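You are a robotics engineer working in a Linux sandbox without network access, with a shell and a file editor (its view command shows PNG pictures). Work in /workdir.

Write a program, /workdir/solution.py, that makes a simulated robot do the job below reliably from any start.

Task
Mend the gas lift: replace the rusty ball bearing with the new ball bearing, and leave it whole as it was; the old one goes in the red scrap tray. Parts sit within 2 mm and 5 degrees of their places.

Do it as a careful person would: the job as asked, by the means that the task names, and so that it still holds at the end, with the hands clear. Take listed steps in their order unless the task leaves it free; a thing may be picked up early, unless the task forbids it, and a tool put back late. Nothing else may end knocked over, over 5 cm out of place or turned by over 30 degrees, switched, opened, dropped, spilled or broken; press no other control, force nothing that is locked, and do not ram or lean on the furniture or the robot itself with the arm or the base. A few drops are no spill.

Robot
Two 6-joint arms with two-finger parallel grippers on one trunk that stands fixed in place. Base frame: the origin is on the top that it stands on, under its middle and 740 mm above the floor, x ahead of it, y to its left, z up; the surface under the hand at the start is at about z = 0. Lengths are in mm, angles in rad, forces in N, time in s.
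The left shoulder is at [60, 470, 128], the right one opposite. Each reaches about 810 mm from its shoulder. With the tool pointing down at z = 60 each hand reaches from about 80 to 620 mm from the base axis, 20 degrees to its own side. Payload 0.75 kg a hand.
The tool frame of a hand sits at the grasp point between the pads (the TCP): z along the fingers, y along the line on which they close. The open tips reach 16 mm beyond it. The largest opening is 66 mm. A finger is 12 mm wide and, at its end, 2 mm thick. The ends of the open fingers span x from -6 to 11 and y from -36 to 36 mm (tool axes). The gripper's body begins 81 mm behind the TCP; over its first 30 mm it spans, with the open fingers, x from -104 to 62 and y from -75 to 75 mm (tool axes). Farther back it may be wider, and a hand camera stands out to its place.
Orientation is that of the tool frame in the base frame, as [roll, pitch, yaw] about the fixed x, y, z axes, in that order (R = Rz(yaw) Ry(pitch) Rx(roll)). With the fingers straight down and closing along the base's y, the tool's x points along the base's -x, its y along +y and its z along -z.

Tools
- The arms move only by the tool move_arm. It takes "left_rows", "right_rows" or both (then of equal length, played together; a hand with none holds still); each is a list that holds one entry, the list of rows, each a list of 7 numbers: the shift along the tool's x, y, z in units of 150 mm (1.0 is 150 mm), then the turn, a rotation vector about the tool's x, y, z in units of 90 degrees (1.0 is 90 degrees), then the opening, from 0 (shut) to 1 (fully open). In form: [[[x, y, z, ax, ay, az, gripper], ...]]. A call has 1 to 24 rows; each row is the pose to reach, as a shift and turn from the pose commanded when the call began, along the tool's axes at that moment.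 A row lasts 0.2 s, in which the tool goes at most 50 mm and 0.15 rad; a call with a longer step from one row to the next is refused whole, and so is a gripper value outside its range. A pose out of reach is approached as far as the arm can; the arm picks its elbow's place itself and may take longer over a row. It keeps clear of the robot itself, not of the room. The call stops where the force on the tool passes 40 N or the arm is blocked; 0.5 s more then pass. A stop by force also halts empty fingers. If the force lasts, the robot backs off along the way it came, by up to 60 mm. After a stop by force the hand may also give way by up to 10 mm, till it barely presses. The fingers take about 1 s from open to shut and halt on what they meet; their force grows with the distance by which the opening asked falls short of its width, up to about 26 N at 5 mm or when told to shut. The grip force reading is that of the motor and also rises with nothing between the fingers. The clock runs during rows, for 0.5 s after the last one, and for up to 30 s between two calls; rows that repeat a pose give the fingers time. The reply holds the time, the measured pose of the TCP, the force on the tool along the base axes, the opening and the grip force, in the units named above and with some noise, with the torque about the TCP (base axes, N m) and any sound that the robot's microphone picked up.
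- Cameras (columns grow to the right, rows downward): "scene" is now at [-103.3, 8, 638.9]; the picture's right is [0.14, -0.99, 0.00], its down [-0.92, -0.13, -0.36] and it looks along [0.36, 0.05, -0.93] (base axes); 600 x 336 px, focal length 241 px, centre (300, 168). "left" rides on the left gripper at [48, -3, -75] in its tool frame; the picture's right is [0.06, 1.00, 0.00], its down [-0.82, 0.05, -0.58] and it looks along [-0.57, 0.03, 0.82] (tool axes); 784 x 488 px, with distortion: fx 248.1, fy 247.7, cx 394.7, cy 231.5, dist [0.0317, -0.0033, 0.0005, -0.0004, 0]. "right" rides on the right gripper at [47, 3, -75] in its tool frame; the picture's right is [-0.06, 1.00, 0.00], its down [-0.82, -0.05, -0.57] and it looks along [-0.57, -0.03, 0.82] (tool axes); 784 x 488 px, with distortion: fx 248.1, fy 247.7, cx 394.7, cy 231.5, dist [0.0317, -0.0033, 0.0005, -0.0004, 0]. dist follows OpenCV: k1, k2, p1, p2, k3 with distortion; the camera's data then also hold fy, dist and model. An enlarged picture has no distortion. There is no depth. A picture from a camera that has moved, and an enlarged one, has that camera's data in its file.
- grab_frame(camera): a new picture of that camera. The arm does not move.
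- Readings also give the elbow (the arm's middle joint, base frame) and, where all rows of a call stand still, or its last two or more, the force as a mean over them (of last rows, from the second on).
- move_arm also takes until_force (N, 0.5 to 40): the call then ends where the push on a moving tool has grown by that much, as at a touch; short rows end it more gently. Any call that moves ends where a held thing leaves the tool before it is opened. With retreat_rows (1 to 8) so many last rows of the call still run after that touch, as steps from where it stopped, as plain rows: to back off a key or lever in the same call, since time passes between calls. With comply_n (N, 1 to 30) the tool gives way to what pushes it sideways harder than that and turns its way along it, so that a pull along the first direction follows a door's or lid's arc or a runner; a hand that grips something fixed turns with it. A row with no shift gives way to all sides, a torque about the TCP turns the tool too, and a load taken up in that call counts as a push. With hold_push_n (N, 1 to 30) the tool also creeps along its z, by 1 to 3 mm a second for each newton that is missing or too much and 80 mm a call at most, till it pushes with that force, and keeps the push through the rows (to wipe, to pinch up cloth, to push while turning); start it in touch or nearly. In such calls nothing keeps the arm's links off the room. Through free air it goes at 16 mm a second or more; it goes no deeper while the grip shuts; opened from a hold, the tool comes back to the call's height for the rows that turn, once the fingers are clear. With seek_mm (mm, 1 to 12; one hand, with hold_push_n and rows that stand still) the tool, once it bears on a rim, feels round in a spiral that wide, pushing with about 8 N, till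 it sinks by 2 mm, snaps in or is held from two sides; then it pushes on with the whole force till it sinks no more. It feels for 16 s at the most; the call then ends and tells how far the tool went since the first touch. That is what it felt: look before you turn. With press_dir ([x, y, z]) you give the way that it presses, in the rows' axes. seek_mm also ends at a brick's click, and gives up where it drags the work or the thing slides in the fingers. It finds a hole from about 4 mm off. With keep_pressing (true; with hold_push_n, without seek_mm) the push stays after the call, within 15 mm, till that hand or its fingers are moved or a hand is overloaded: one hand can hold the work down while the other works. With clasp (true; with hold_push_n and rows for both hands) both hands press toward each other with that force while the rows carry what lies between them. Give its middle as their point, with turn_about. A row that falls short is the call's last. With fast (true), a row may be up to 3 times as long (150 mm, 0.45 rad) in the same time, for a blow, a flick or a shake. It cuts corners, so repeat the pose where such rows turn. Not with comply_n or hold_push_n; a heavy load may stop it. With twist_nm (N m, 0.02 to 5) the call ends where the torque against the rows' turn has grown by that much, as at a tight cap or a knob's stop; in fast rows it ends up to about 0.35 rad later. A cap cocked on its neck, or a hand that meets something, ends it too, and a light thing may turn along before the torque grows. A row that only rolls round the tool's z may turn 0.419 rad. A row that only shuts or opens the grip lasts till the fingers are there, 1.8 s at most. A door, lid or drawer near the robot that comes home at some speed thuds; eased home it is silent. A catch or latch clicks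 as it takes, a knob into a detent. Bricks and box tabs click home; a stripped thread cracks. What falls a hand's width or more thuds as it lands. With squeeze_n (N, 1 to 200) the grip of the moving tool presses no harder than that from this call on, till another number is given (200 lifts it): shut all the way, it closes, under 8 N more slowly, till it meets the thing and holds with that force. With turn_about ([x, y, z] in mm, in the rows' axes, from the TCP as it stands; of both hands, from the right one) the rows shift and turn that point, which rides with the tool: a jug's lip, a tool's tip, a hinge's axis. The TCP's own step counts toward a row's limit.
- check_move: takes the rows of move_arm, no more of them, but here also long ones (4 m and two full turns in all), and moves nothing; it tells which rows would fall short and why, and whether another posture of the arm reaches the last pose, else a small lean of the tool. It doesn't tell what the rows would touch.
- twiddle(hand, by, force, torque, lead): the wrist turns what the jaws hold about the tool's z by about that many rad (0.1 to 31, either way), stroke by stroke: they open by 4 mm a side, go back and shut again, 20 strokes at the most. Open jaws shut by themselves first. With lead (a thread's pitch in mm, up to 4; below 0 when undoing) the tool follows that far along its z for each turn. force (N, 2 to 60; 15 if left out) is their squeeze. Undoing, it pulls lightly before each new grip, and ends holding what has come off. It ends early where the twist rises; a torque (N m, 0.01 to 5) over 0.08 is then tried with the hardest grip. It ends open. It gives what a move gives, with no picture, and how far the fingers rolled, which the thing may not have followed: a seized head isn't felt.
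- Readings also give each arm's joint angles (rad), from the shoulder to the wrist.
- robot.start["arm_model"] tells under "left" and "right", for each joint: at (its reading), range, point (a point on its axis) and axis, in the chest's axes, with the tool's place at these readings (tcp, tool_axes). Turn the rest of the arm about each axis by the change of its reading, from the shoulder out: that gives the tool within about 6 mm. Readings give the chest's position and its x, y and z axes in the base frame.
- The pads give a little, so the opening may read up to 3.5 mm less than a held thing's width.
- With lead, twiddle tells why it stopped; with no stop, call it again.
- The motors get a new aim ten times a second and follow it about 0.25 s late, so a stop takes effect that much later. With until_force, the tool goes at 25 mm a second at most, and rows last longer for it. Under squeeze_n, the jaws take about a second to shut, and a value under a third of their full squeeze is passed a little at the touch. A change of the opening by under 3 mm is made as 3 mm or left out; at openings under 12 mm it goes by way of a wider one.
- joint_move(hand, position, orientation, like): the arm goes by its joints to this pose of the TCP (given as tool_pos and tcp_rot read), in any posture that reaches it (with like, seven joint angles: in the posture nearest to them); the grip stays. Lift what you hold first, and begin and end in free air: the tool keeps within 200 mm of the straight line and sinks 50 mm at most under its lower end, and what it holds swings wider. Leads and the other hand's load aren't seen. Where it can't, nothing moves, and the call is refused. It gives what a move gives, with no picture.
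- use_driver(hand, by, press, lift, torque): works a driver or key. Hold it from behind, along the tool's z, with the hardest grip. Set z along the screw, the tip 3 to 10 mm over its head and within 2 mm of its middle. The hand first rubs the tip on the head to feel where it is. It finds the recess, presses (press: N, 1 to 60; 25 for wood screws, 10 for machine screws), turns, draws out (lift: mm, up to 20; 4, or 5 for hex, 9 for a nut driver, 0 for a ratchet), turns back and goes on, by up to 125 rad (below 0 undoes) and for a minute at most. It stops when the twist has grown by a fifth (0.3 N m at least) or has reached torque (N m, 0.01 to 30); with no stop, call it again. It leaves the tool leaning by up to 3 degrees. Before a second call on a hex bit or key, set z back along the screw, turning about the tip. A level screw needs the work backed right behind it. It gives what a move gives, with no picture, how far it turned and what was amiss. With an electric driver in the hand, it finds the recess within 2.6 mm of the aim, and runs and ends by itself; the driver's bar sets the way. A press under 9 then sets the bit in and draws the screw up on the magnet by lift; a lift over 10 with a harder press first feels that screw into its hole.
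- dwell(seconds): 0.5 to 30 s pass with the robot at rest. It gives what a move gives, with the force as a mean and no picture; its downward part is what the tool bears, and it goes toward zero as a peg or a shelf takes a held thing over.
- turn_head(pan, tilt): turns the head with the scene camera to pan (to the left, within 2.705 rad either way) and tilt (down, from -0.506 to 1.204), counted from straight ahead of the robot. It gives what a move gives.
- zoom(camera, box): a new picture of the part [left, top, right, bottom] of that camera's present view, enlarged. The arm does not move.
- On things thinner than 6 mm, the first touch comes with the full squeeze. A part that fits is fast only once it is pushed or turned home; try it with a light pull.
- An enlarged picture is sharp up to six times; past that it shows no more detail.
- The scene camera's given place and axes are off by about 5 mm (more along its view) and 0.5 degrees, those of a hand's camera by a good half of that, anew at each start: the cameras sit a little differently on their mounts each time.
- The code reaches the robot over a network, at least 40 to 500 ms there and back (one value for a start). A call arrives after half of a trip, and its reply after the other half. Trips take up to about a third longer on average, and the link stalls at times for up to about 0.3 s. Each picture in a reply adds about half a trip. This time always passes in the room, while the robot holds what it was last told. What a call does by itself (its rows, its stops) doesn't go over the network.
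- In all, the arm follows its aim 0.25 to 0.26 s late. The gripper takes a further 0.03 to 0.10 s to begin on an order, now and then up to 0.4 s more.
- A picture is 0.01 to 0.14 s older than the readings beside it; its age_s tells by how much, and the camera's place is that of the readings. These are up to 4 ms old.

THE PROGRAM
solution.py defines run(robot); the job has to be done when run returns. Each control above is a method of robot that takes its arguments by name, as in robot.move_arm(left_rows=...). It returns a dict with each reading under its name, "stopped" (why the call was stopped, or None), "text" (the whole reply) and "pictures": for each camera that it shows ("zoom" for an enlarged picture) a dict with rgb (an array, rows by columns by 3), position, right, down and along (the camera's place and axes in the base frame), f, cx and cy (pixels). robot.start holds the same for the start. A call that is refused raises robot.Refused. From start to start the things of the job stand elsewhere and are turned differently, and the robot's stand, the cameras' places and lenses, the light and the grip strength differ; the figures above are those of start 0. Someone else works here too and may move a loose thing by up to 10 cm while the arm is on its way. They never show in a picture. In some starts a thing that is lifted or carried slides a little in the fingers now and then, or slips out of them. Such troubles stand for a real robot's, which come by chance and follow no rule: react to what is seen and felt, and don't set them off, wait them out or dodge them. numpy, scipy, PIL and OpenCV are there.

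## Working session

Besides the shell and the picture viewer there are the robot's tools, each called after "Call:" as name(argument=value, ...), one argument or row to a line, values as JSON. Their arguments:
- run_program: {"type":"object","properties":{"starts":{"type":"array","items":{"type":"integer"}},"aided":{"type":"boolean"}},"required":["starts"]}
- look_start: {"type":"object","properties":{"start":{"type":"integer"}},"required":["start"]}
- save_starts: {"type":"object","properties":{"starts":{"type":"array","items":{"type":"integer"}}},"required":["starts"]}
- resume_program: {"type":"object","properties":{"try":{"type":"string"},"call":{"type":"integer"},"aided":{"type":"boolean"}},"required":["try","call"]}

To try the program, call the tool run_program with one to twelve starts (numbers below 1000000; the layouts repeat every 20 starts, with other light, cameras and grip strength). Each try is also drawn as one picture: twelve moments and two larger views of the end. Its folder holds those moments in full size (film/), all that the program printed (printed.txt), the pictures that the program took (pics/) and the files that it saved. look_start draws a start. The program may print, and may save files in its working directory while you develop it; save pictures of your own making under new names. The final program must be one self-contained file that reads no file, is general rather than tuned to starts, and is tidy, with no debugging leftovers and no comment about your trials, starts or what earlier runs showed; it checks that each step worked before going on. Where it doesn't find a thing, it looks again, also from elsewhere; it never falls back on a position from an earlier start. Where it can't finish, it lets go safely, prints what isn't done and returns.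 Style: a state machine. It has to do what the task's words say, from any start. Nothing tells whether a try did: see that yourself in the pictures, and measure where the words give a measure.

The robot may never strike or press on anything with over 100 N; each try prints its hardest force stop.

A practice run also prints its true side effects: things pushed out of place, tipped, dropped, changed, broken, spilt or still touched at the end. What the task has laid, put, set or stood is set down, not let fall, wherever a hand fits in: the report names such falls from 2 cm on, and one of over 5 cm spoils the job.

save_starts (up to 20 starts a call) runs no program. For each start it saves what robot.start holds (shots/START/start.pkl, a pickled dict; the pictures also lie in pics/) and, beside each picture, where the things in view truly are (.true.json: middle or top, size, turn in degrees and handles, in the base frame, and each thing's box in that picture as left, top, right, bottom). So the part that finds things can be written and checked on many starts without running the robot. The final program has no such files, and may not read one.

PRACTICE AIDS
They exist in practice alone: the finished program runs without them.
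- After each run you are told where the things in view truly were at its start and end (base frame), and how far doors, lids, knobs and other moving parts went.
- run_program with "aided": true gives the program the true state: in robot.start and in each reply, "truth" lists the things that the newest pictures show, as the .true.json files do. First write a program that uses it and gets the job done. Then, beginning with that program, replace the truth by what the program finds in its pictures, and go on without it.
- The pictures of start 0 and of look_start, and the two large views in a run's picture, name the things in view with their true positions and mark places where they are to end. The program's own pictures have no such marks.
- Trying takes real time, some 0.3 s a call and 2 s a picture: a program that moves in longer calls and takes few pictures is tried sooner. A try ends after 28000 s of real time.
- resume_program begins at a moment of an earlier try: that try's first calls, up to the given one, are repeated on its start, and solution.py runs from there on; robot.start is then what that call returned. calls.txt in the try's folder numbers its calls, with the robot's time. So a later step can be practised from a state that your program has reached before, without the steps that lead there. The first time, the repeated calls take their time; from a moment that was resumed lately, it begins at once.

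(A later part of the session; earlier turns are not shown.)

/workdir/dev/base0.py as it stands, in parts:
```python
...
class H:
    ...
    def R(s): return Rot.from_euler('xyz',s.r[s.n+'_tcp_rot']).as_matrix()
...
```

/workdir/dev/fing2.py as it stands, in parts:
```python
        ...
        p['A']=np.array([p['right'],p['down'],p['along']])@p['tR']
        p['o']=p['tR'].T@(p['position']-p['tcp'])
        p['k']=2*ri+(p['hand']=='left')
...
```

```bash
cd /workdir; cat > dev/core0.py <<'E'
import numpy as np, cv2
from scipy.ndimage import gaussian_filter1d
from scipy.spatial.transform import Rotation
UP=np.array([0.,0,1])
def unit(v): return v/np.linalg.norm(v,axis=-1,keepdims=True)
def turn(v): return Rotation.from_rotvec(v).as_matrix()
def turn_of(R): return Rotation.from_matrix(R).as_rotvec()
class Pose:
    def __init__(s,R=None,p=(0,0,0)): s.R=np.eye(3) if R is None else np.array(R,float); s.p=np.array(p,float)
    def __mul__(s,o): return Pose(s.R@o.R,s.R@o.p+s.p)
    def __call__(s,P): return np.asarray(P,float)@s.R.T+s.p
    def inverse(s): return Pose(s.R.T,-s.R.T@s.p)
class View:
    def __init__(s,pic,pose=None):
        s.rgb=pic['rgb']; s.log=np.log(s.rgb.astype(np.float32)+10)
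        s.f=pic['f']; s.c=np.array([pic['cx'],pic['cy']])-.5
        s.pose=pose or Pose(np.array([pic['right'],pic['down'],pic['along']]).T,pic['position'])
        s.hidden=np.zeros(s.rgb.shape[:2],np.uint8)
    def project(s,P):
        X=(np.asarray(P,float)-s.pose.p)@s.pose.R
        return X[...,:2]/np.maximum(X[...,2:],1)*s.f+s.c
    def hide(s,P,margin=4):
        h=cv2.convexHull(np.clip(s.project(P),-2e4,2e4).astype(np.int32))
        cv2.fillConvexPoly(s.hidden,h,1); cv2.polylines(s.hidden,[h],True,1,2*margin)
    def sample(s,im,uv,border=0):
        return cv2.remap(im,uv[...,0].astype(np.float32),uv[...,1].astype(np.float32),cv2.INTER_LINEAR,borderMode=cv2.BORDER_CONSTANT,borderValue=border)
GREEN=np.array([-1.,1.2,-.2]); WOOD=np.array([1.,0,-1]); DARK=-np.ones(3)/3; ANY=np.zeros(3)
def edge(P,T,I,tone,slack=0.0):
    n=len(P); return np.c_[P,np.broadcast_to(T,(n,3)),np.broadcast_to(I,(n,3)),np.tile(tone,(n,1)),np.full(n,slack)]
def segment(a,b,inward,tone,n=24,slack=0.):
    a,b=np.array(a,float),np.array(b,float); t=np.linspace(.06,.94,n)[:,None]
    return edge(a+(b-a)*t,unit(b-a),inward,tone,slack)
def circle(r,z,tone,n=48,slack=0.):
    a=np.arange(n)*2*np.pi/n; o=np.c_[np.cos(a),np.sin(a),0*a]
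    return edge(o*r+[0,0,z],np.cross(UP,o),-o,tone,slack)
def flanks(r,z0,z1,eye,tone,n=12,slack=0.):
    d=np.hypot(*eye[:2])
    if d<r*1.15: return np.zeros((0,13))
    out=[]
    for s in (-1,1):
        a=np.arctan2(eye[1],eye[0])+s*np.arccos(r/d); o=np.array([np.cos(a),np.sin(a),0])
        out.append(segment(o*r+[0,0,z0],o*r+[0,0,z1],-o,tone,n,slack))
    return np.vstack(out)
def slab(half,low,high,eye,tone,n=30):
    out=[]
    for o in np.array([[1.,0,0],[0,1,0],[-1,0,0],[0,-1,0]]):
        t=np.cross(UP,o); m=o*half+[0,0,low if eye@o>half else high]
        out.append(segment(m-t*half,m+t*half,-o,tone,n))
    return np.vstack(out)
def unhidden(E,eye,solids):
    P=E[:,:3]; d=eye-P; keep=np.ones(len(P),bool)
    for r,z0,z1 in solids:
        a=np.clip((z0-P[:,2])/d[:,2],0,1); b=np.clip((z1-P[:,2])/d[:,2],0,1)
        t=np.clip(-(P[:,:2]*d[:,:2]).sum(1)/(d[:,:2]**2).sum(1),a,b)
        near=np.linalg.norm(P[:,:2]+t[:,None]*d[:,:2],axis=1)
        own=P[:,2]>z0-.01
        keep&=~((b-a>1e-3)&(near<r+np.where(own,-.05,.8)))
    return E[keep]
def measure(view,E,pose,reach):
    P=pose(E[:,:3]); uv=view.project(P)
    t=unit(view.project(P+E[:,3:6]@pose.R.T*.1)-uv); n=np.c_[t[:,1],-t[:,0]]
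    n*=np.where(((view.project(P+E[:,6:9]@pose.R.T*.1)-uv)*n).sum(1)<0,-1,1)[:,None]
    X=(P-view.pose.p)@view.pose.R; scale=view.f/X[:,2]
    px=np.maximum(reach*scale,2.5)
    S=np.linspace(-1.5,1.5,49); off=px[:,None]*S
    pts=uv[:,None]+off[...,None]*n[:,None]
    prof=sum(view.sample(view.log,pts+t[:,None]*k) for k in (-1.5,0,1.5))/3
    bad=view.sample(view.hidden.astype(np.float32),pts,1)>0
    sig=max(1.5,1.0/(np.median(px)*3/48))
    g=gaussian_filter1d(prof,sig,axis=1,order=1,mode='nearest')*sig*2.5
    tone=E[:,9:12]
    resp=np.where(tone.any(1)[:,None],(g*tone[:,None]).sum(2),np.linalg.norm(g,axis=2)*.6)
    bad=gaussian_filter1d(bad.astype(float),sig,axis=1)>.02
    peak=np.zeros_like(bad); peak[:,1:-1]=(resp[:,1:-1]>=resp[:,:-2])&(resp[:,1:-1]>resp[:,2:])
    score=np.where(peak&~bad&(abs(S)<=1),resp*(1-.5*S**2),0)
    i=np.clip(score.argmax(1),1,47); k=np.arange(len(i))
    a,b,c=resp[k,i-1],resp[k,i],resp[k,i+1]
    shift=(S[i]+np.clip(.5*(a-c)/np.minimum(a-2*b+c,-1e-9),-.5,.5)*3/48)*px
    seen=~bad[:,24]&(X[:,2]>5); found=seen&(score[k,i]>.06)
    # derivative of the shift along n for a world displacement
    G=np.c_[n,-(n*X[:,:2]).sum(1)/X[:,2]]*scale[:,None]@view.pose.R.T
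    J=np.c_[np.cross(P-pose.p,G),G]
    sigma=np.hypot(.7,E[:,12]*scale)
    return dict(J=J,shift=shift,seen=seen,found=found,sigma=sigma,px=px,uv=uv,n=n,strength=score[k,i])
def fit(views,shape,pose,spread,reaches,dbg=None):
    info=np.diag(1/np.array(spread,float)**2); total=np.zeros(6)
    for reach in reaches:
        ms=[measure(v,shape(pose.inverse()(v.pose.p)),pose,reach) for v in views]
        m={k:np.concatenate([x[k] for x in ms]) for k in ms[0]}
        ok=m['found']; J,r,sg=m['J'][ok],m['shift'][ok],m['sigma'][ok]
        x=np.zeros(6)
        for c in (.6,.4,.25,.15,.1,.1):
            e=r-J@x; sc=np.maximum(m['px'][ok]*c,sg*1.5)
            w=np.minimum(m['strength'][ok]/.15,1)/(1+(e/sc)**2)**2/sg**2/4
            H=(J.T*w)@J+info
            x=np.linalg.solve(H,(J.T*w)@r-info@total)
        total+=x; pose=Pose(turn(x[:3])@pose.R,pose.p+x[3:])
    e=r-J@x; good=abs(e)<2.5*sg
    if dbg is not None: dbg.append(ms)
    return pose,good.sum(),m['seen'].sum(),np.linalg.inv(H)
def draw(view,m,scale=1):
    im=view.rgb.copy(); im[view.hidden>0]//=2
    for uv,n,s,f,se in zip(m['uv'],m['n'],m['shift'],m['found'],m['seen']):
        if not se: continue
        q=uv+n*s
        cv2.circle(im,tuple(np.round(uv).astype(int)),1,(0,255,255) if f else (255,0,0),-1)
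        if f and abs(s)>1.5: cv2.line(im,tuple(np.round(uv).astype(int)),tuple(np.round(q).astype(int)),(255,0,255),1)
    return im
def finger(side,op):
    P=np.array([[9.2,0,15.4],[9.2,1.6,15.4],[-.9,0,15.4],[11.8,9.2,.4],[-10,2.5,-9.6],[-19,5,-35],[19,30,-35],[19,0,-35]])
    P[:,1]=side*(P[:,1]+op/2); return P
E
cat > dev/err0.py <<'E'
import sys,pickle,glob,json; sys.path.insert(0,'dev')
from core0 import *
from PIL import Image
np.set_printoptions(precision=2,suppress=True,linewidth=200)
OFF=np.array([[-0.37,0.05,-1.9],[3.43,-3.12,-3.94],[-2.95,1.07,3.42],[-1.31,1.45,1.18]])
BO={'1':(255,76,-89),'13':(256,36,-83),'2':(200,23,-92),'6':(246,-59,-81)}
ims=[]
def stand(eye,fine):
    E=[slab(70,0,10.5,eye,GREEN)]
    if fine: E+=[circle(10.5,163.5,ANY,slack=.1),circle(16.5,145.7,ANY,slack=.3),circle(24,139,ANY,slack=.3)]
    return unhidden(np.vstack(E),eye,[(24,35,139),(16.5,141,145.7),(10.5,147,163.5)])
for ri,run in enumerate(sorted(glob.glob('runs/007_*'))):
    print(run)
    s=run.split('start')[1]
    t=[t for t in json.load(open(f'shots/{s}/pics/000_scene.true.json'))['things'] if t['name']=='gas lift stand'][0]
    for p in pickle.load(open(run+'/log.pkl','rb')):
        if p['tag']=='finger': continue
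        tool=Pose(p['tR'],p['tcp'])
        v=View(p); v.pose.p+=tool.R@OFF[ri]
        for sd in (-1,1): v.hide(tool(finger(sd,p['opening'])))
        dbg=[]
        if p['tag']=='stand':
            true=Pose(turn(UP*np.radians(t['yaw'])),t['centre'][:2]+[0])
            P,n,N,C=fit([v],lambda e:stand(e,0),true,[.1,.1,.1,20,20,20],[30,20,10,4,2])
            P,n,N,C=fit([v],lambda e:stand(e,1),P,[.02,.02,.02,5,5,5],[2,1,1],dbg)
        else:
            b=BO[s]; true=Pose(turn(UP*np.radians(b[2])),[b[0],b[1],0])
            P,n,N,C=fit([v],lambda e:slab(90,12,12,e,WOOD),true,[.1,.1,.1,20,20,20],[30,20,10,4,2,1],dbg)
        E=true*P.inverse()
        print(p['tag'],p['tcp'],'rot',np.degrees(turn_of(E.R)),'tcp err',E(p['tcp'])-p['tcp'],n,N,np.degrees(np.sqrt(np.diag(C)[:3])))
        ims.append(draw(v,dbg[0][0]))
sel=[0,4,13,15,23,33,42,53,60]
W=np.vstack([np.hstack([ims[i] for i in sel[k:k+3]]) for k in (0,3,6)])
Image.fromarray(W).resize((1880,1170),Image.LANCZOS).save('m.png')
E
python3 dev/err0.py
```

```text
runs/007_start1
stand [ 205.8 -149.8  297.1] rot [-2.21 -2.12  1.18] tcp err [ 6.99 -1.1  -2.47] 222 264 [0.07 0.06 0.12]
stand [ 205.5 -149.8  258.1] rot [-2.12 -2.19  1.61] tcp err [ 7.3  -2.11 -2.49] 218 258 [0.06 0.06 0.1 ]
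stand [ 205.4 -150.7  217.9] rot [-2.14 -2.28  1.99] tcp err [ 7.08 -2.01 -2.59] 179 238 [0.07 0.06 0.09]
stand [ 205.5 -151.3  191.5] rot [-2.42 -2.22  2.27] tcp err [ 7.46 -0.91 -2.83] 178 226 [0.07 0.06 0.09]
stand [ 205.2 -151.5  179.8] rot [-2.75 -2.02  2.44] tcp err [ 7.68  0.09 -2.94] 169 216 [0.06 0.05 0.09]
stand [ 206.2 -151.5  177.3] rot [-2.76 -1.99  2.45] tcp err [ 7.67  0.36 -2.74] 171 216 [0.06 0.05 0.09]
stand [ 202.2 -150.9  175.5] rot [-2.74 -1.95  2.47] tcp err [ 7.88  0.19 -3.21] 172 217 [0.06 0.05 0.09]
stand [ 202.6 -150.2  174.3] rot [-2.7  -1.97  2.46] tcp err [ 7.88  0.15 -2.87] 169 216 [0.06 0.05 0.09]
stand [ 203.  -153.3  172.9] rot [-2.77 -1.98  2.48] tcp err [ 7.87  0.29 -3.01] 168 212 [0.06 0.05 0.09]
stand [ 203.2 -153.3  184.2] rot [-2.72 -2.07  2.39] tcp err [ 7.6   0.03 -2.96] 183 221 [0.06 0.06 0.09]
stand [ 203.9 -152.5  212.3] rot [-2.14 -2.46  2.02] tcp err [ 6.36 -2.05 -2.55] 177 236 [0.06 0.05 0.09]
stand [ 204.  -152.   254.6] rot [-2.16 -2.19  1.62] tcp err [ 7.33 -1.79 -2.51] 207 251 [0.07 0.06 0.1 ]
board [243.5  17.9 259.1] rot [-1.8  -2.24  0.12] tcp err [ 1.45 -2.98 -4.22] 112 112 [0.36 0.82 0.14]
board [243.8  19.3 190.1] rot [-2.1  -2.66  1.33] tcp err [ 3.91 -0.76 -1.68] 106 106 [0.25 0.61 0.12]
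board [242.9  17.  130.5] rot [-2.15 -2.71  1.91] tcp err [ 4.31 -0.76 -1.22] 96 97 [0.18 0.41 0.11]
board [242.5  15.6  91.3] rot [-2.14 -2.75  2.34] tcp err [ 3.88 -0.51 -1.27] 78 79 [0.19 0.48 0.11]
board [242.2  15.6  64.2] rot [-1.53  0.8   3.15] tcp err [ 3.88 -2.67  8.6 ] 42 59 [1.03 4.46 0.83]
board [241.4  14.  125.7] rot [-2.16 -2.68  1.98] tcp err [ 4.3  -0.81 -1.3 ] 94 94 [0.18 0.4  0.11]
board [242.9  18.6 258.3] rot [-2.2  -2.16  0.2 ] tcp err [ 1.62 -2.5  -5.58] 113 113 [0.35 0.76 0.14]
runs/007_start13
stand [ 233.  -197.   296.9] rot [-0.31  1.67  0.89] tcp err [-1.59 -1.37 -2.99] 224 259 [0.07 0.07 0.12]
stand [ 235.4 -193.3  257.4] rot [-0.48  1.76  0.67] tcp err [-1.22 -0.64 -3.06] 225 249 [0.06 0.06 0.11]
stand [ 235.3 -192.7  219. ] rot [-0.34  1.45  0.42] tcp err [-2.09 -1.41 -3.27] 181 237 [0.06 0.06 0.1 ]
stand [ 235.1 -192.6  193.1] rot [-0.81  1.86  0.3 ] tcp err [-0.43 -0.11 -3.1 ] 192 225 [0.06 0.06 0.09]
stand [ 234.8 -192.8  178.5] rot [-0.9   1.97  0.21] tcp err [-0.06 -0.13 -3.28] 184 219 [0.06 0.05 0.09]
stand [ 236.4 -193.4  176.4] rot [-0.9   2.    0.22] tcp err [-0.32 -0.01 -3.32] 184 218 [0.06 0.05 0.09]
stand [ 233.  -193.8  173.2] rot [-0.94  2.    0.19] tcp err [ 0.03 -0.27 -3.23] 175 215 [0.05 0.05 0.09]
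stand [ 233.  -193.4  174. ] rot [-0.63  1.87  0.17] tcp err [-0.39 -1.14 -2.95] 167 215 [0.07 0.06 0.09]
stand [ 233.8 -195.7  172.2] rot [-0.93  1.98  0.21] tcp err [-0.29 -0.04 -3.17] 178 216 [0.05 0.05 0.09]
stand [ 233.6 -196.4  182.5] rot [-0.9   1.99  0.26] tcp err [-0.35 -0.09 -3.42] 199 219 [0.06 0.05 0.1 ]
stand [ 234.2 -195.8  212.2] rot [-0.49  1.66  0.4 ] tcp err [-1.57 -0.83 -3.21] 179 234 [0.06 0.06 0.1 ]
stand [ 234.4 -195.5  253.7] rot [-0.46  1.8   0.63] tcp err [-0.98 -0.37 -3.32] 222 247 [0.06 0.06 0.11]
board [251.4  19.7 256. ] rot [-0.44  1.3   0.42] tcp err [ 1.39 -4.44 -3.12] 106 106 [0.46 0.58 0.15]
board [251.   19.8 186. ] rot [-0.61  1.52 -0.2 ] tcp err [ 1.19 -3.57 -2.24] 102 102 [0.31 0.44 0.12]
board [249.7  17.6 127.2] rot [-0.67  1.5  -0.61] tcp err [ 1.27 -3.62 -2.01] 88 88 [0.22 0.47 0.1 ]
board [248.9  17.4  90.1] rot [-0.75  1.49 -0.83] tcp err [ 1.84 -3.51 -1.85] 80 80 [0.17 0.36 0.1 ]
board [249.   18.2  60.3] rot [-0.78  1.42 -0.95] tcp err [ 2.4  -4.13 -1.79] 64 64 [0.19 0.4  0.1 ]
board [248.6  14.8 119.9] rot [-0.64  1.48 -0.63] tcp err [ 1.45 -3.43 -1.79] 88 88 [0.21 0.42 0.1 ]
board [250.5  18.  255.1] rot [-0.5   1.4   0.37] tcp err [ 1.39 -3.98 -2.95] 108 108 [0.45 0.56 0.15]
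runs/007_start2
stand [ 105.3 -196.2  298. ] rot [-0.85  1.01 -0.99] tcp err [ 0.75 -5.44 -3.41] 228 260 [0.06 0.06 0.12]
stand [ 105.6 -191.4  259.4] rot [-1.04  1.03 -1.17] tcp err [ 0.93 -4.57 -3.18] 213 256 [0.07 0.06 0.11]
stand [ 105.2 -192.4  219.1] rot [-1.03  0.99 -1.31] tcp err [ 0.82 -4.98 -3.45] 187 237 [0.07 0.06 0.1 ]
stand [ 105.1 -193.   192.2] rot [-1.58  1.1  -1.41] tcp err [ 1.34 -3.02 -3.24] 181 213 [0.06 0.05 0.1 ]
stand [ 104.9 -193.6  177.5] rot [-1.69  1.13 -1.45] tcp err [ 1.62 -3.32 -3.7 ] 165 203 [0.06 0.04 0.11]
stand [ 107.4 -193.4  176.1] rot [-1.69  1.09 -1.46] tcp err [ 1.66 -3.15 -3.73] 160 202 [0.06 0.04 0.11]
stand [ 103.1 -193.4  174.9] rot [-1.72  1.14 -1.44] tcp err [ 1.65 -3.35 -3.88] 164 202 [0.06 0.04 0.1 ]
stand [ 103.2 -192.1  173.3] rot [-1.71  1.13 -1.46] tcp err [ 1.76 -3.32 -3.75] 167 201 [0.06 0.04 0.11]
stand [ 103.7 -195.5  173.1] rot [-1.73  1.15 -1.46] tcp err [ 1.86 -3.51 -3.59] 153 195 [0.06 0.04 0.1 ]
stand [ 103.8 -195.5  184. ] rot [-1.65  1.13 -1.43] tcp err [ 1.65 -3.28 -3.74] 172 211 [0.06 0.05 0.1 ]
stand [ 104.2 -194.6  212.4] rot [-1.21  1.02 -1.33] tcp err [ 1.03 -4.34 -3.67] 186 235 [0.07 0.05 0.1 ]
stand [ 104.6 -194.5  254. ] rot [-1.13  1.04 -1.17] tcp err [ 0.81 -4.19 -3.5 ] 210 250 [0.06 0.06 0.11]
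board [199.9  24.7 257. ] rot [-0.69  0.92 -0.62] tcp err [ 0.47 -5.06 -2.72] 88 88 [0.6  0.72 0.2 ]
board [201.   27.6 187.9] rot [-0.82  1.01 -0.91] tcp err [ 0.99 -4.74 -1.93] 81 81 [0.42 0.58 0.16]
board [200.8  26.6 131.8] rot [-0.84  1.08 -1.15] tcp err [ 1.72 -5.27 -1.41] 71 71 [0.28 0.44 0.15]
board [200.9  26.1  91.9] rot [-0.87  1.12 -1.26] tcp err [ 2.01 -5.17 -1.23] 61 61 [0.24 0.37 0.16]
board [200.9  26.8  62.2] rot [-0.79  1.08 -1.38] tcp err [ 2.32 -5.84 -1.61] 52 52 [0.22 0.3  0.18]
board [200.8  23.2 123.1] rot [-0.8   1.04 -1.18] tcp err [ 1.41 -5.06 -1.45] 70 70 [0.28 0.42 0.16]
board [201.8  24.7 257.1] rot [-0.64  0.89 -0.63] tcp err [ 0.27 -5.14 -2.68] 88 88 [0.6  0.71 0.19]
runs/007_start6
stand [ 156.5 -329.6  300.1] rot [-0.66 -1.06  1.76] tcp err [ 0.38  4.05 -4.  ] 245 259 [0.06 0.06 0.12]
stand [ 155.5 -330.5  260.8] rot [-0.67 -1.1   1.88] tcp err [ 0.38  3.51 -4.29] 212 250 [0.06 0.06 0.12]
stand [ 155.5 -329.8  221.5] rot [-0.62 -1.41  1.99] tcp err [-0.57  2.82 -4.56] 188 227 [0.06 0.05 0.11]
stand [ 154.9 -330.3  191.6] rot [-1.05 -0.83  2.04] tcp err [ 1.46  3.61 -4.44] 168 200 [0.05 0.06 0.11]
stand [ 154.9 -329.9  177.1] rot [-1.07 -0.78  2.11] tcp err [ 1.67  3.41 -4.35] 151 193 [0.05 0.05 0.11]
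stand [ 157.5 -330.3  175.3] rot [-1.09 -0.79  2.11] tcp err [ 1.53  3.22 -4.56] 149 193 [0.05 0.05 0.11]
stand [ 153.2 -330.5  175.2] rot [-1.08 -0.74  2.1 ] tcp err [ 1.73  3.44 -4.4 ] 153 194 [0.05 0.05 0.11]
stand [ 153.8 -329.6  173.1] rot [-1.06 -0.74  2.11] tcp err [ 1.83  3.3  -4.61] 150 193 [0.05 0.05 0.11]
stand [ 155.3 -333.3  176. ] rot [-1.11 -0.77  2.1 ] tcp err [ 1.66  3.43 -4.55] 153 194 [0.05 0.05 0.11]
stand [ 155.6 -332.7  186.4] rot [-1.08 -0.81  2.07] tcp err [ 1.75  3.58 -4.8 ] 160 201 [0.05 0.05 0.11]
stand [ 155.3 -333.5  214.1] rot [-0.75 -1.11  2.  ] tcp err [ 0.79  2.94 -4.44] 181 224 [0.06 0.06 0.11]
stand [ 155.3 -332.   254.7] rot [-0.71 -1.11  1.9 ] tcp err [ 0.31  3.53 -4.16] 213 250 [0.06 0.06 0.11]
board [239.5 -70.4 256.6] rot [-0.43 -1.47  1.87] tcp err [-1.16  3.45 -3.82] 95 95 [0.58 0.66 0.19]
board [239.9 -67.3 192.4] rot [-0.51 -1.47  2.  ] tcp err [-1.16  2.98 -3.63] 93 93 [0.41 0.47 0.17]
board [238.5 -67.8 140.6] rot [-0.52 -1.46  2.13] tcp err [-0.44  2.34 -3.43] 83 83 [0.28 0.37 0.14]
board [238.2 -67.7  91.3] rot [-0.54 -1.36  2.3 ] tcp err [-0.14  1.87 -3.2 ] 73 73 [0.18 0.37 0.11]
board [237.2 -68.4  61.1] rot [-0.53 -1.32  2.33] tcp err [ 0.04  1.34 -3.27] 55 55 [0.17 0.33 0.14]
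board [237.6 -71.6 126.1] rot [-0.49 -1.32  2.21] tcp err [-0.02  2.17 -3.48] 80 80 [0.25 0.47 0.12]
board [240.4 -68.8 250.1] rot [-0.47 -1.46  1.88] tcp err [-1.34  4.   -3.95] 95 95 [0.57 0.64 0.19]
```

View /workdir/m.png

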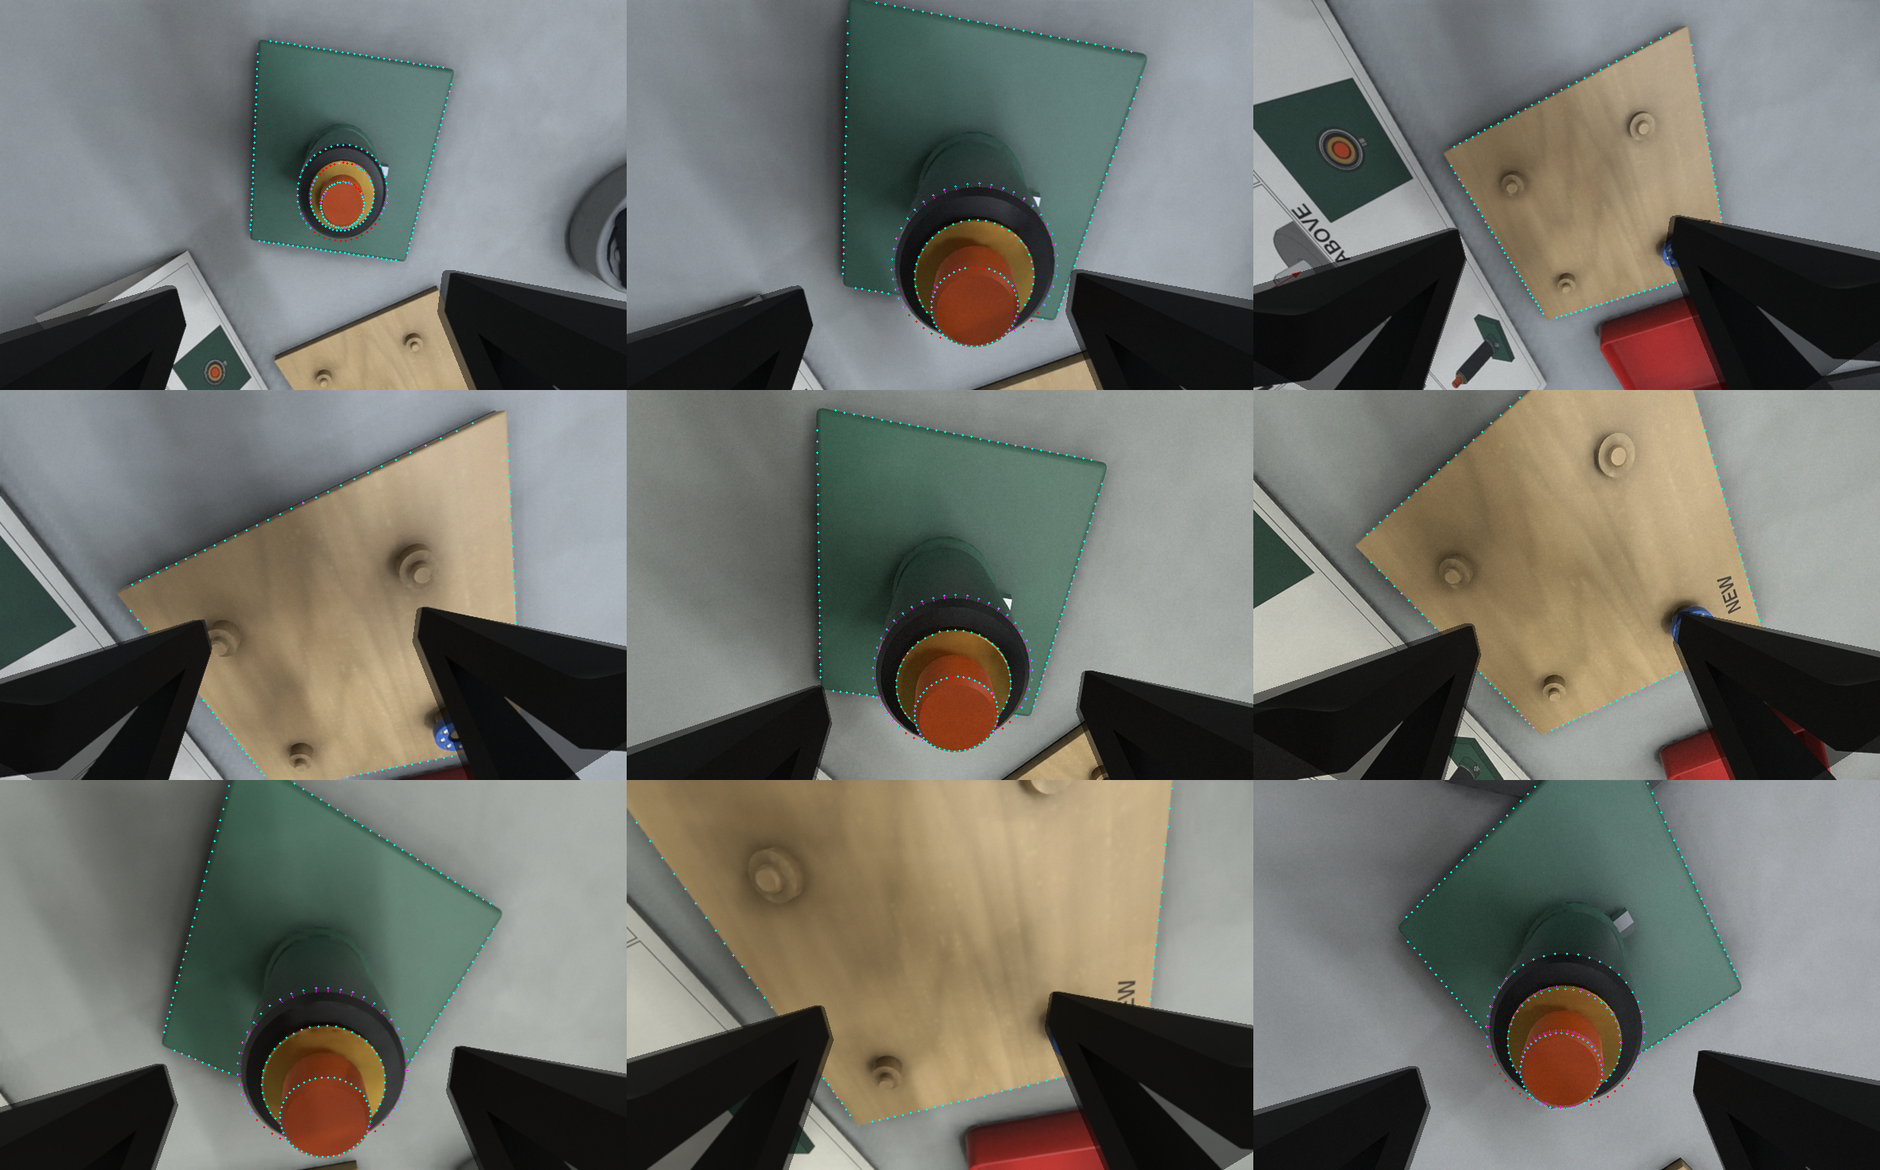

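```bash
cd /workdir; cat > dev/bundle.py <<'E'
import sys,pickle,glob,json; sys.path.insert(0,'dev')
import core0
from core0 import *
from PIL import Image
np.set_printoptions(precision=2,suppress=True,linewidth=200)
def mask(E,eye,solids):
    F=np.c_[E,np.arange(len(E))]
    return unhidden(F,eye,solids)[:,-1].astype(int)
def bundle(items,model,g,prior,reaches,spread=[.03,.03,.03,5,5,5]):
    """items: [view,pose]; model(eye,g)->(edges,solids)"""
    names=list(g); g0=dict(g)
    for reach in reaches:
        A=np.diag([1/prior[k]**2 for k in names]); b=np.array([(g0[k]-g[k])/prior[k]**2 for k in names]); tot=[]
        for it in items:
            v=it[0]
            def shape(e):
                E,S=model(e,g); return E[mask(E,e,S)]
            it[1],n,N,C=fit([v],shape,it[1],spread,[reach,reach])
            eye=it[1].inverse()(v.pose.p); E,S=model(eye,g); idx=mask(E,eye,S)
            m=measure(v,E[idx],it[1],reach); ok=m['found']
            Jg=[]
            for k in names:
                h=dict(g); h[k]+=.01
                E2=model(eye,h)[0][idx]
                Jg.append(((v.project(it[1](E2[:,:3]))-m['uv'])*m['n']).sum(1)/.01)
            Jg=np.array(Jg).T[ok]; J=m['J'][ok]; r=m['shift'][ok]; sg=m['sigma'][ok]
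            w=np.minimum(m['strength'][ok]/.15,1)/(1+(r/np.maximum(sg*1.5,m['px'][ok]*.4))**2)**2/sg**2
            H=np.linalg.inv((J.T*w)@J+np.diag(1/np.array(spread)**2)); B=(Jg.T*w)@J
            A+=(Jg.T*w)@Jg-B@H@B.T; b+=(Jg.T*w)@r-B@H@((J.T*w)@r)
            it[2:]=[m]; tot.append(n/N)
        d=np.linalg.solve(A,b)
        for k,x in zip(names,d): g[k]+=x
        print(reach,'%.2f'%np.mean(tot),{k:round(float(x),2) for k,x in g.items()})
    print('sd',{k:round(float(x),2) for k,x in zip(names,np.sqrt(np.diag(np.linalg.inv(A))))})
def sheet(ims,cols=3,w=1880):
    while len(ims)%cols: ims.append(ims[0]*0)
    W=np.vstack([np.hstack(ims[k:k+cols]) for k in range(0,len(ims),cols)])
    Image.fromarray(W).resize((w,int(w*W.shape[0]/W.shape[1])),Image.LANCZOS).save('m.png')
if __name__=='__main__':
    OFF=np.array([[-0.37,0.05,-1.9],[3.43,-3.12,-3.94],[-2.95,1.07,3.42],[-1.31,1.45,1.18]])
    items=[]
    def model(eye,g):
        E=[slab(g['half'],g['low'],g['high'],eye,GREEN),circle(g['capr'],g['capz'],ANY),circle(g['br'],g['bz'],ANY),circle(g['cr'],g['cz'],ANY),flanks(g['capr'],149,162,eye,ANY),circle(g['colr'],g['colz'],ANY)]
        return np.vstack(E),[(g['cr'],35,g['cz']),(g['br'],141,g['bz']),(g['capr'],147,g['capz'])]
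    g=dict(half=70,low=0.,high=10.5,capr=10.5,capz=163.5,br=16.5,bz=145.7,cr=23,cz=139.,colr=27.,colz=27.)
    prior=dict(half=.02,low=1,high=2,capr=.5,capz=.02,br=.5,bz=.3,cr=2,cz=1,colr=3,colz=5)
    for ri,run in enumerate(sorted(glob.glob('runs/007_*'))):
        s=run.split('start')[1]
        t=[t for t in json.load(open(f'shots/{s}/pics/000_scene.true.json'))['things'] if t['name']=='gas lift stand'][0]
        for k,p in enumerate(pickle.load(open(run+'/log.pkl','rb'))):
            if p['tag']!='stand' or 8<k<14: continue
            tool=Pose(p['tR'],p['tcp'])
            v=View(p); v.pose.p+=tool.R@OFF[ri]
            for sd in (-1,1): v.hide(tool(finger(sd,p['opening'])))
            true=Pose(turn(UP*np.radians(t['yaw'])),t['centre'][:2]+[0])
            P,n,N,C=fit([v],lambda e:unhidden(slab(70,0,10.5,e,GREEN),e,[(24,35,139),(10.5,147,165)]),true,[.1,.1,.1,20,20,20],[30,20,10,4,2])
            items.append([v,P,true,p])
    keep=[(i[2],i[3]) for i in items]
    for it in items:
        true=it[2]; E=true*it[1].inverse(); it.append(E)
    plate=[i[4] for i in items]
    bundle(items,model,g,prior,[2,2,1.5,1,1,.7,.7])
    for it,(true,p),E0 in zip(items,keep,plate):
        E=true*it[1].inverse()
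        print(p['tcp'],'rot',np.degrees(turn_of(E.R)),'tcp err',E(p['tcp'])-p['tcp'],'   plate only',np.degrees(turn_of(E0.R)),E0(p['tcp'])-p['tcp'])
    sheet([draw(items[i][0],items[i][2]) for i in (4,10,16,25)],2,1568)
E
python3 dev/bundle.py
```

```text
2 0.75 {'half': 70.0, 'low': 0.0, 'high': 12.81, 'capr': 10.92, 'capz': 163.5, 'br': 17.01, 'bz': 145.43, 'cr': 23.59, 'cz': 138.07, 'colr': 27.43, 'colz': 29.25}
2 0.86 {'half': 70.0, 'low': 0.0, 'high': 14.09, 'capr': 11.17, 'capz': 163.5, 'br': 17.24, 'bz': 145.41, 'cr': 23.92, 'cz': 137.71, 'colr': 28.01, 'colz': 27.15}
1.5 0.93 {'half': 70.0, 'low': 0.0, 'high': 14.12, 'capr': 11.18, 'capz': 163.5, 'br': 17.24, 'bz': 145.45, 'cr': 23.94, 'cz': 137.77, 'colr': 28.15, 'colz': 26.2}
1 0.96 {'half': 70.0, 'low': 0.0, 'high': 13.83, 'capr': 11.14, 'capz': 163.5, 'br': 17.2, 'bz': 145.51, 'cr': 23.88, 'cz': 137.93, 'colr': 28.2, 'colz': 24.91}
1 0.96 {'half': 70.0, 'low': 0.0, 'high': 13.72, 'capr': 11.12, 'capz': 163.5, 'br': 17.18, 'bz': 145.53, 'cr': 23.86, 'cz': 138.0, 'colr': 28.25, 'colz': 23.35}
0.7 0.97 {'half': 70.0, 'low': 0.0, 'high': 13.69, 'capr': 11.11, 'capz': 163.5, 'br': 17.17, 'bz': 145.54, 'cr': 23.85, 'cz': 138.08, 'colr': 28.28, 'colz': 21.96}
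0.7 0.97 {'half': 70.0, 'low': 0.0, 'high': 13.67, 'capr': 11.1, 'capz': 163.5, 'br': 17.16, 'bz': 145.55, 'cr': 23.84, 'cz': 138.12, 'colr': 28.3, 'colz': 21.17}
sd {'half': 0.02, 'low': 1.0, 'high': 0.15, 'capr': 0.01, 'capz': 0.02, 'br': 0.02, 'bz': 0.05, 'cr': 0.03, 'cz': 0.05, 'colr': 0.02, 'colz': 0.37}
[ 205.8 -149.8  297.1] rot [-2.18 -2.19  1.18] tcp err [ 6.59 -1.24  0.86]    plate only [-1.83 -2.36  1.17] [ 5.75 -3.01 -2.67]
[ 205.5 -149.8  258.1] rot [-2.22 -2.22  1.61] tcp err [ 7.15 -1.67  0.74]    plate only [-1.96 -2.37  1.59] [ 6.54 -2.84 -2.59]
[ 205.4 -150.7  217.9] rot [-2.22 -2.26  2.  ] tcp err [ 7.13 -1.71  0.43]    plate only [-2.05 -2.33  1.99] [ 6.88 -2.36 -2.71]
[ 205.5 -151.3  191.5] rot [-2.23 -2.29  2.26] tcp err [ 7.24 -1.53  0.05]    plate only [-2.04 -2.34  2.24] [ 7.11 -2.17 -3.08]
[ 205.2 -151.5  179.8] rot [-2.23 -2.26  2.38] tcp err [ 7.   -1.51  0.34]    plate only [-2.08 -2.31  2.37] [ 6.84 -2.   -2.85]
[ 203.9 -152.5  212.3] rot [-2.21 -2.25  2.03] tcp err [ 7.14 -1.76  0.51]    plate only [-2.1  -2.36  2.02] [ 6.78 -2.2  -2.62]
[ 204.  -152.   254.6] rot [-2.19 -2.23  1.61] tcp err [ 7.14 -1.66  0.72]    plate only [-1.93 -2.35  1.6 ] [ 6.62 -2.76 -2.64]
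[ 233.  -197.   296.9] rot [-0.36  1.63  0.89] tcp err [-1.81 -1.1   0.42]    plate only [-0.18  1.31  0.88] [-3.41 -1.99 -3.15]
[ 235.4 -193.3  257.4] rot [-0.35  1.69  0.67] tcp err [-1.53 -1.22  0.14]    plate only [-0.21  1.5   0.66] [-2.35 -1.83 -3.16]
[ 235.3 -192.7  219. ] rot [-0.34  1.68  0.43] tcp err [-1.21 -1.42 -0.14]    plate only [-0.31  1.6   0.43] [-1.53 -1.54 -3.32]
[ 235.1 -192.6  193.1] rot [-0.38  1.69  0.29] tcp err [-0.99 -1.53 -0.05]    plate only [-0.31  1.6   0.28] [-1.3  -1.75 -3.27]
[ 234.8 -192.8  178.5] rot [-0.36  1.66  0.18] tcp err [-0.99 -1.75 -0.15]    plate only [-0.21  1.61  0.18] [-1.12 -2.25 -3.36]
[ 234.2 -195.8  212.2] rot [-0.33  1.71  0.41] tcp err [-1.35 -1.4  -0.2 ]    plate only [-0.24  1.57  0.4 ] [-1.85 -1.75 -3.36]
[ 234.4 -195.5  253.7] rot [-0.3   1.7   0.63] tcp err [-1.4  -1.07 -0.17]    plate only [-0.16  1.56  0.63] [-2.02 -1.69 -3.47]
[ 105.3 -196.2  298. ] rot [-1.02  0.99 -1.  ] tcp err [ 0.69 -4.59  0.05]    plate only [-0.75  0.6  -1.01] [-1.35 -5.91 -3.55]
[ 105.6 -191.4  259.4] rot [-1.01  1.03 -1.17] tcp err [ 0.92 -4.7   0.03]    plate only [-0.76  0.7  -1.17] [-0.57 -5.8  -3.38]
[ 105.2 -192.4  219.1] rot [-1.05  1.03 -1.31] tcp err [ 1.01 -4.9  -0.34]    plate only [-0.95  0.8  -1.31] [ 0.1  -5.26 -3.58]
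[ 105.1 -193.   192.2] rot [-1.04  1.   -1.41] tcp err [ 1.02 -4.77 -0.04]    plate only [-1.1   0.71 -1.42] [ 0.03 -4.57 -3.27]
[ 104.9 -193.6  177.5] rot [-1.03  1.01 -1.46] tcp err [ 1.24 -5.29 -0.54]    plate only [-1.05  0.8  -1.47] [ 0.55 -5.19 -3.82]
[ 104.2 -194.6  212.4] rot [-1.04  1.01 -1.33] tcp err [ 1.01 -4.93 -0.69]    plate only [-1.03  0.74 -1.33] [-0.01 -4.95 -3.86]
[ 104.6 -194.5  254. ] rot [-1.02  1.02 -1.17] tcp err [ 0.72 -4.67 -0.31]    plate only [-0.78  0.74 -1.17] [-0.54 -5.65 -3.73]
[ 156.5 -329.6  300.1] rot [-0.62 -1.17  1.75] tcp err [-0.23  3.78 -0.6 ]    plate only [-0.41 -1.22  1.76] [-0.42  2.71 -4.1 ]
[ 155.5 -330.5  260.8] rot [-0.61 -1.17  1.88] tcp err [ 0.07  3.23 -1.14]    plate only [-0.52 -1.25  1.88] [-0.29  2.8  -4.4 ]
[ 155.5 -329.8  221.5] rot [-0.62 -1.2   2.  ] tcp err [ 0.24  2.8  -1.47]    plate only [-0.53 -1.26  2.  ] [ 0.04  2.5  -4.63]
[ 154.9 -330.3  191.6] rot [-0.64 -1.16  2.03] tcp err [ 0.42  2.26 -1.34]    plate only [-0.5  -1.33  2.03] [-0.1   1.78 -4.47]
[ 154.9 -329.9  177.1] rot [-0.62 -1.19  2.1 ] tcp err [ 0.46  2.05 -1.29]    plate only [-0.61 -1.23  2.09] [ 0.34  2.04 -4.44]
[ 155.3 -333.5  214.1] rot [-0.63 -1.19  2.  ] tcp err [ 0.53  2.52 -1.41]    plate only [-0.5  -1.29  2.  ] [ 0.17  2.   -4.62]
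[ 155.3 -332.   254.7] rot [-0.62 -1.2   1.9 ] tcp err [-0.07  3.14 -1.06]    plate only [-0.43 -1.25  1.91] [-0.28  2.29 -4.31]
```

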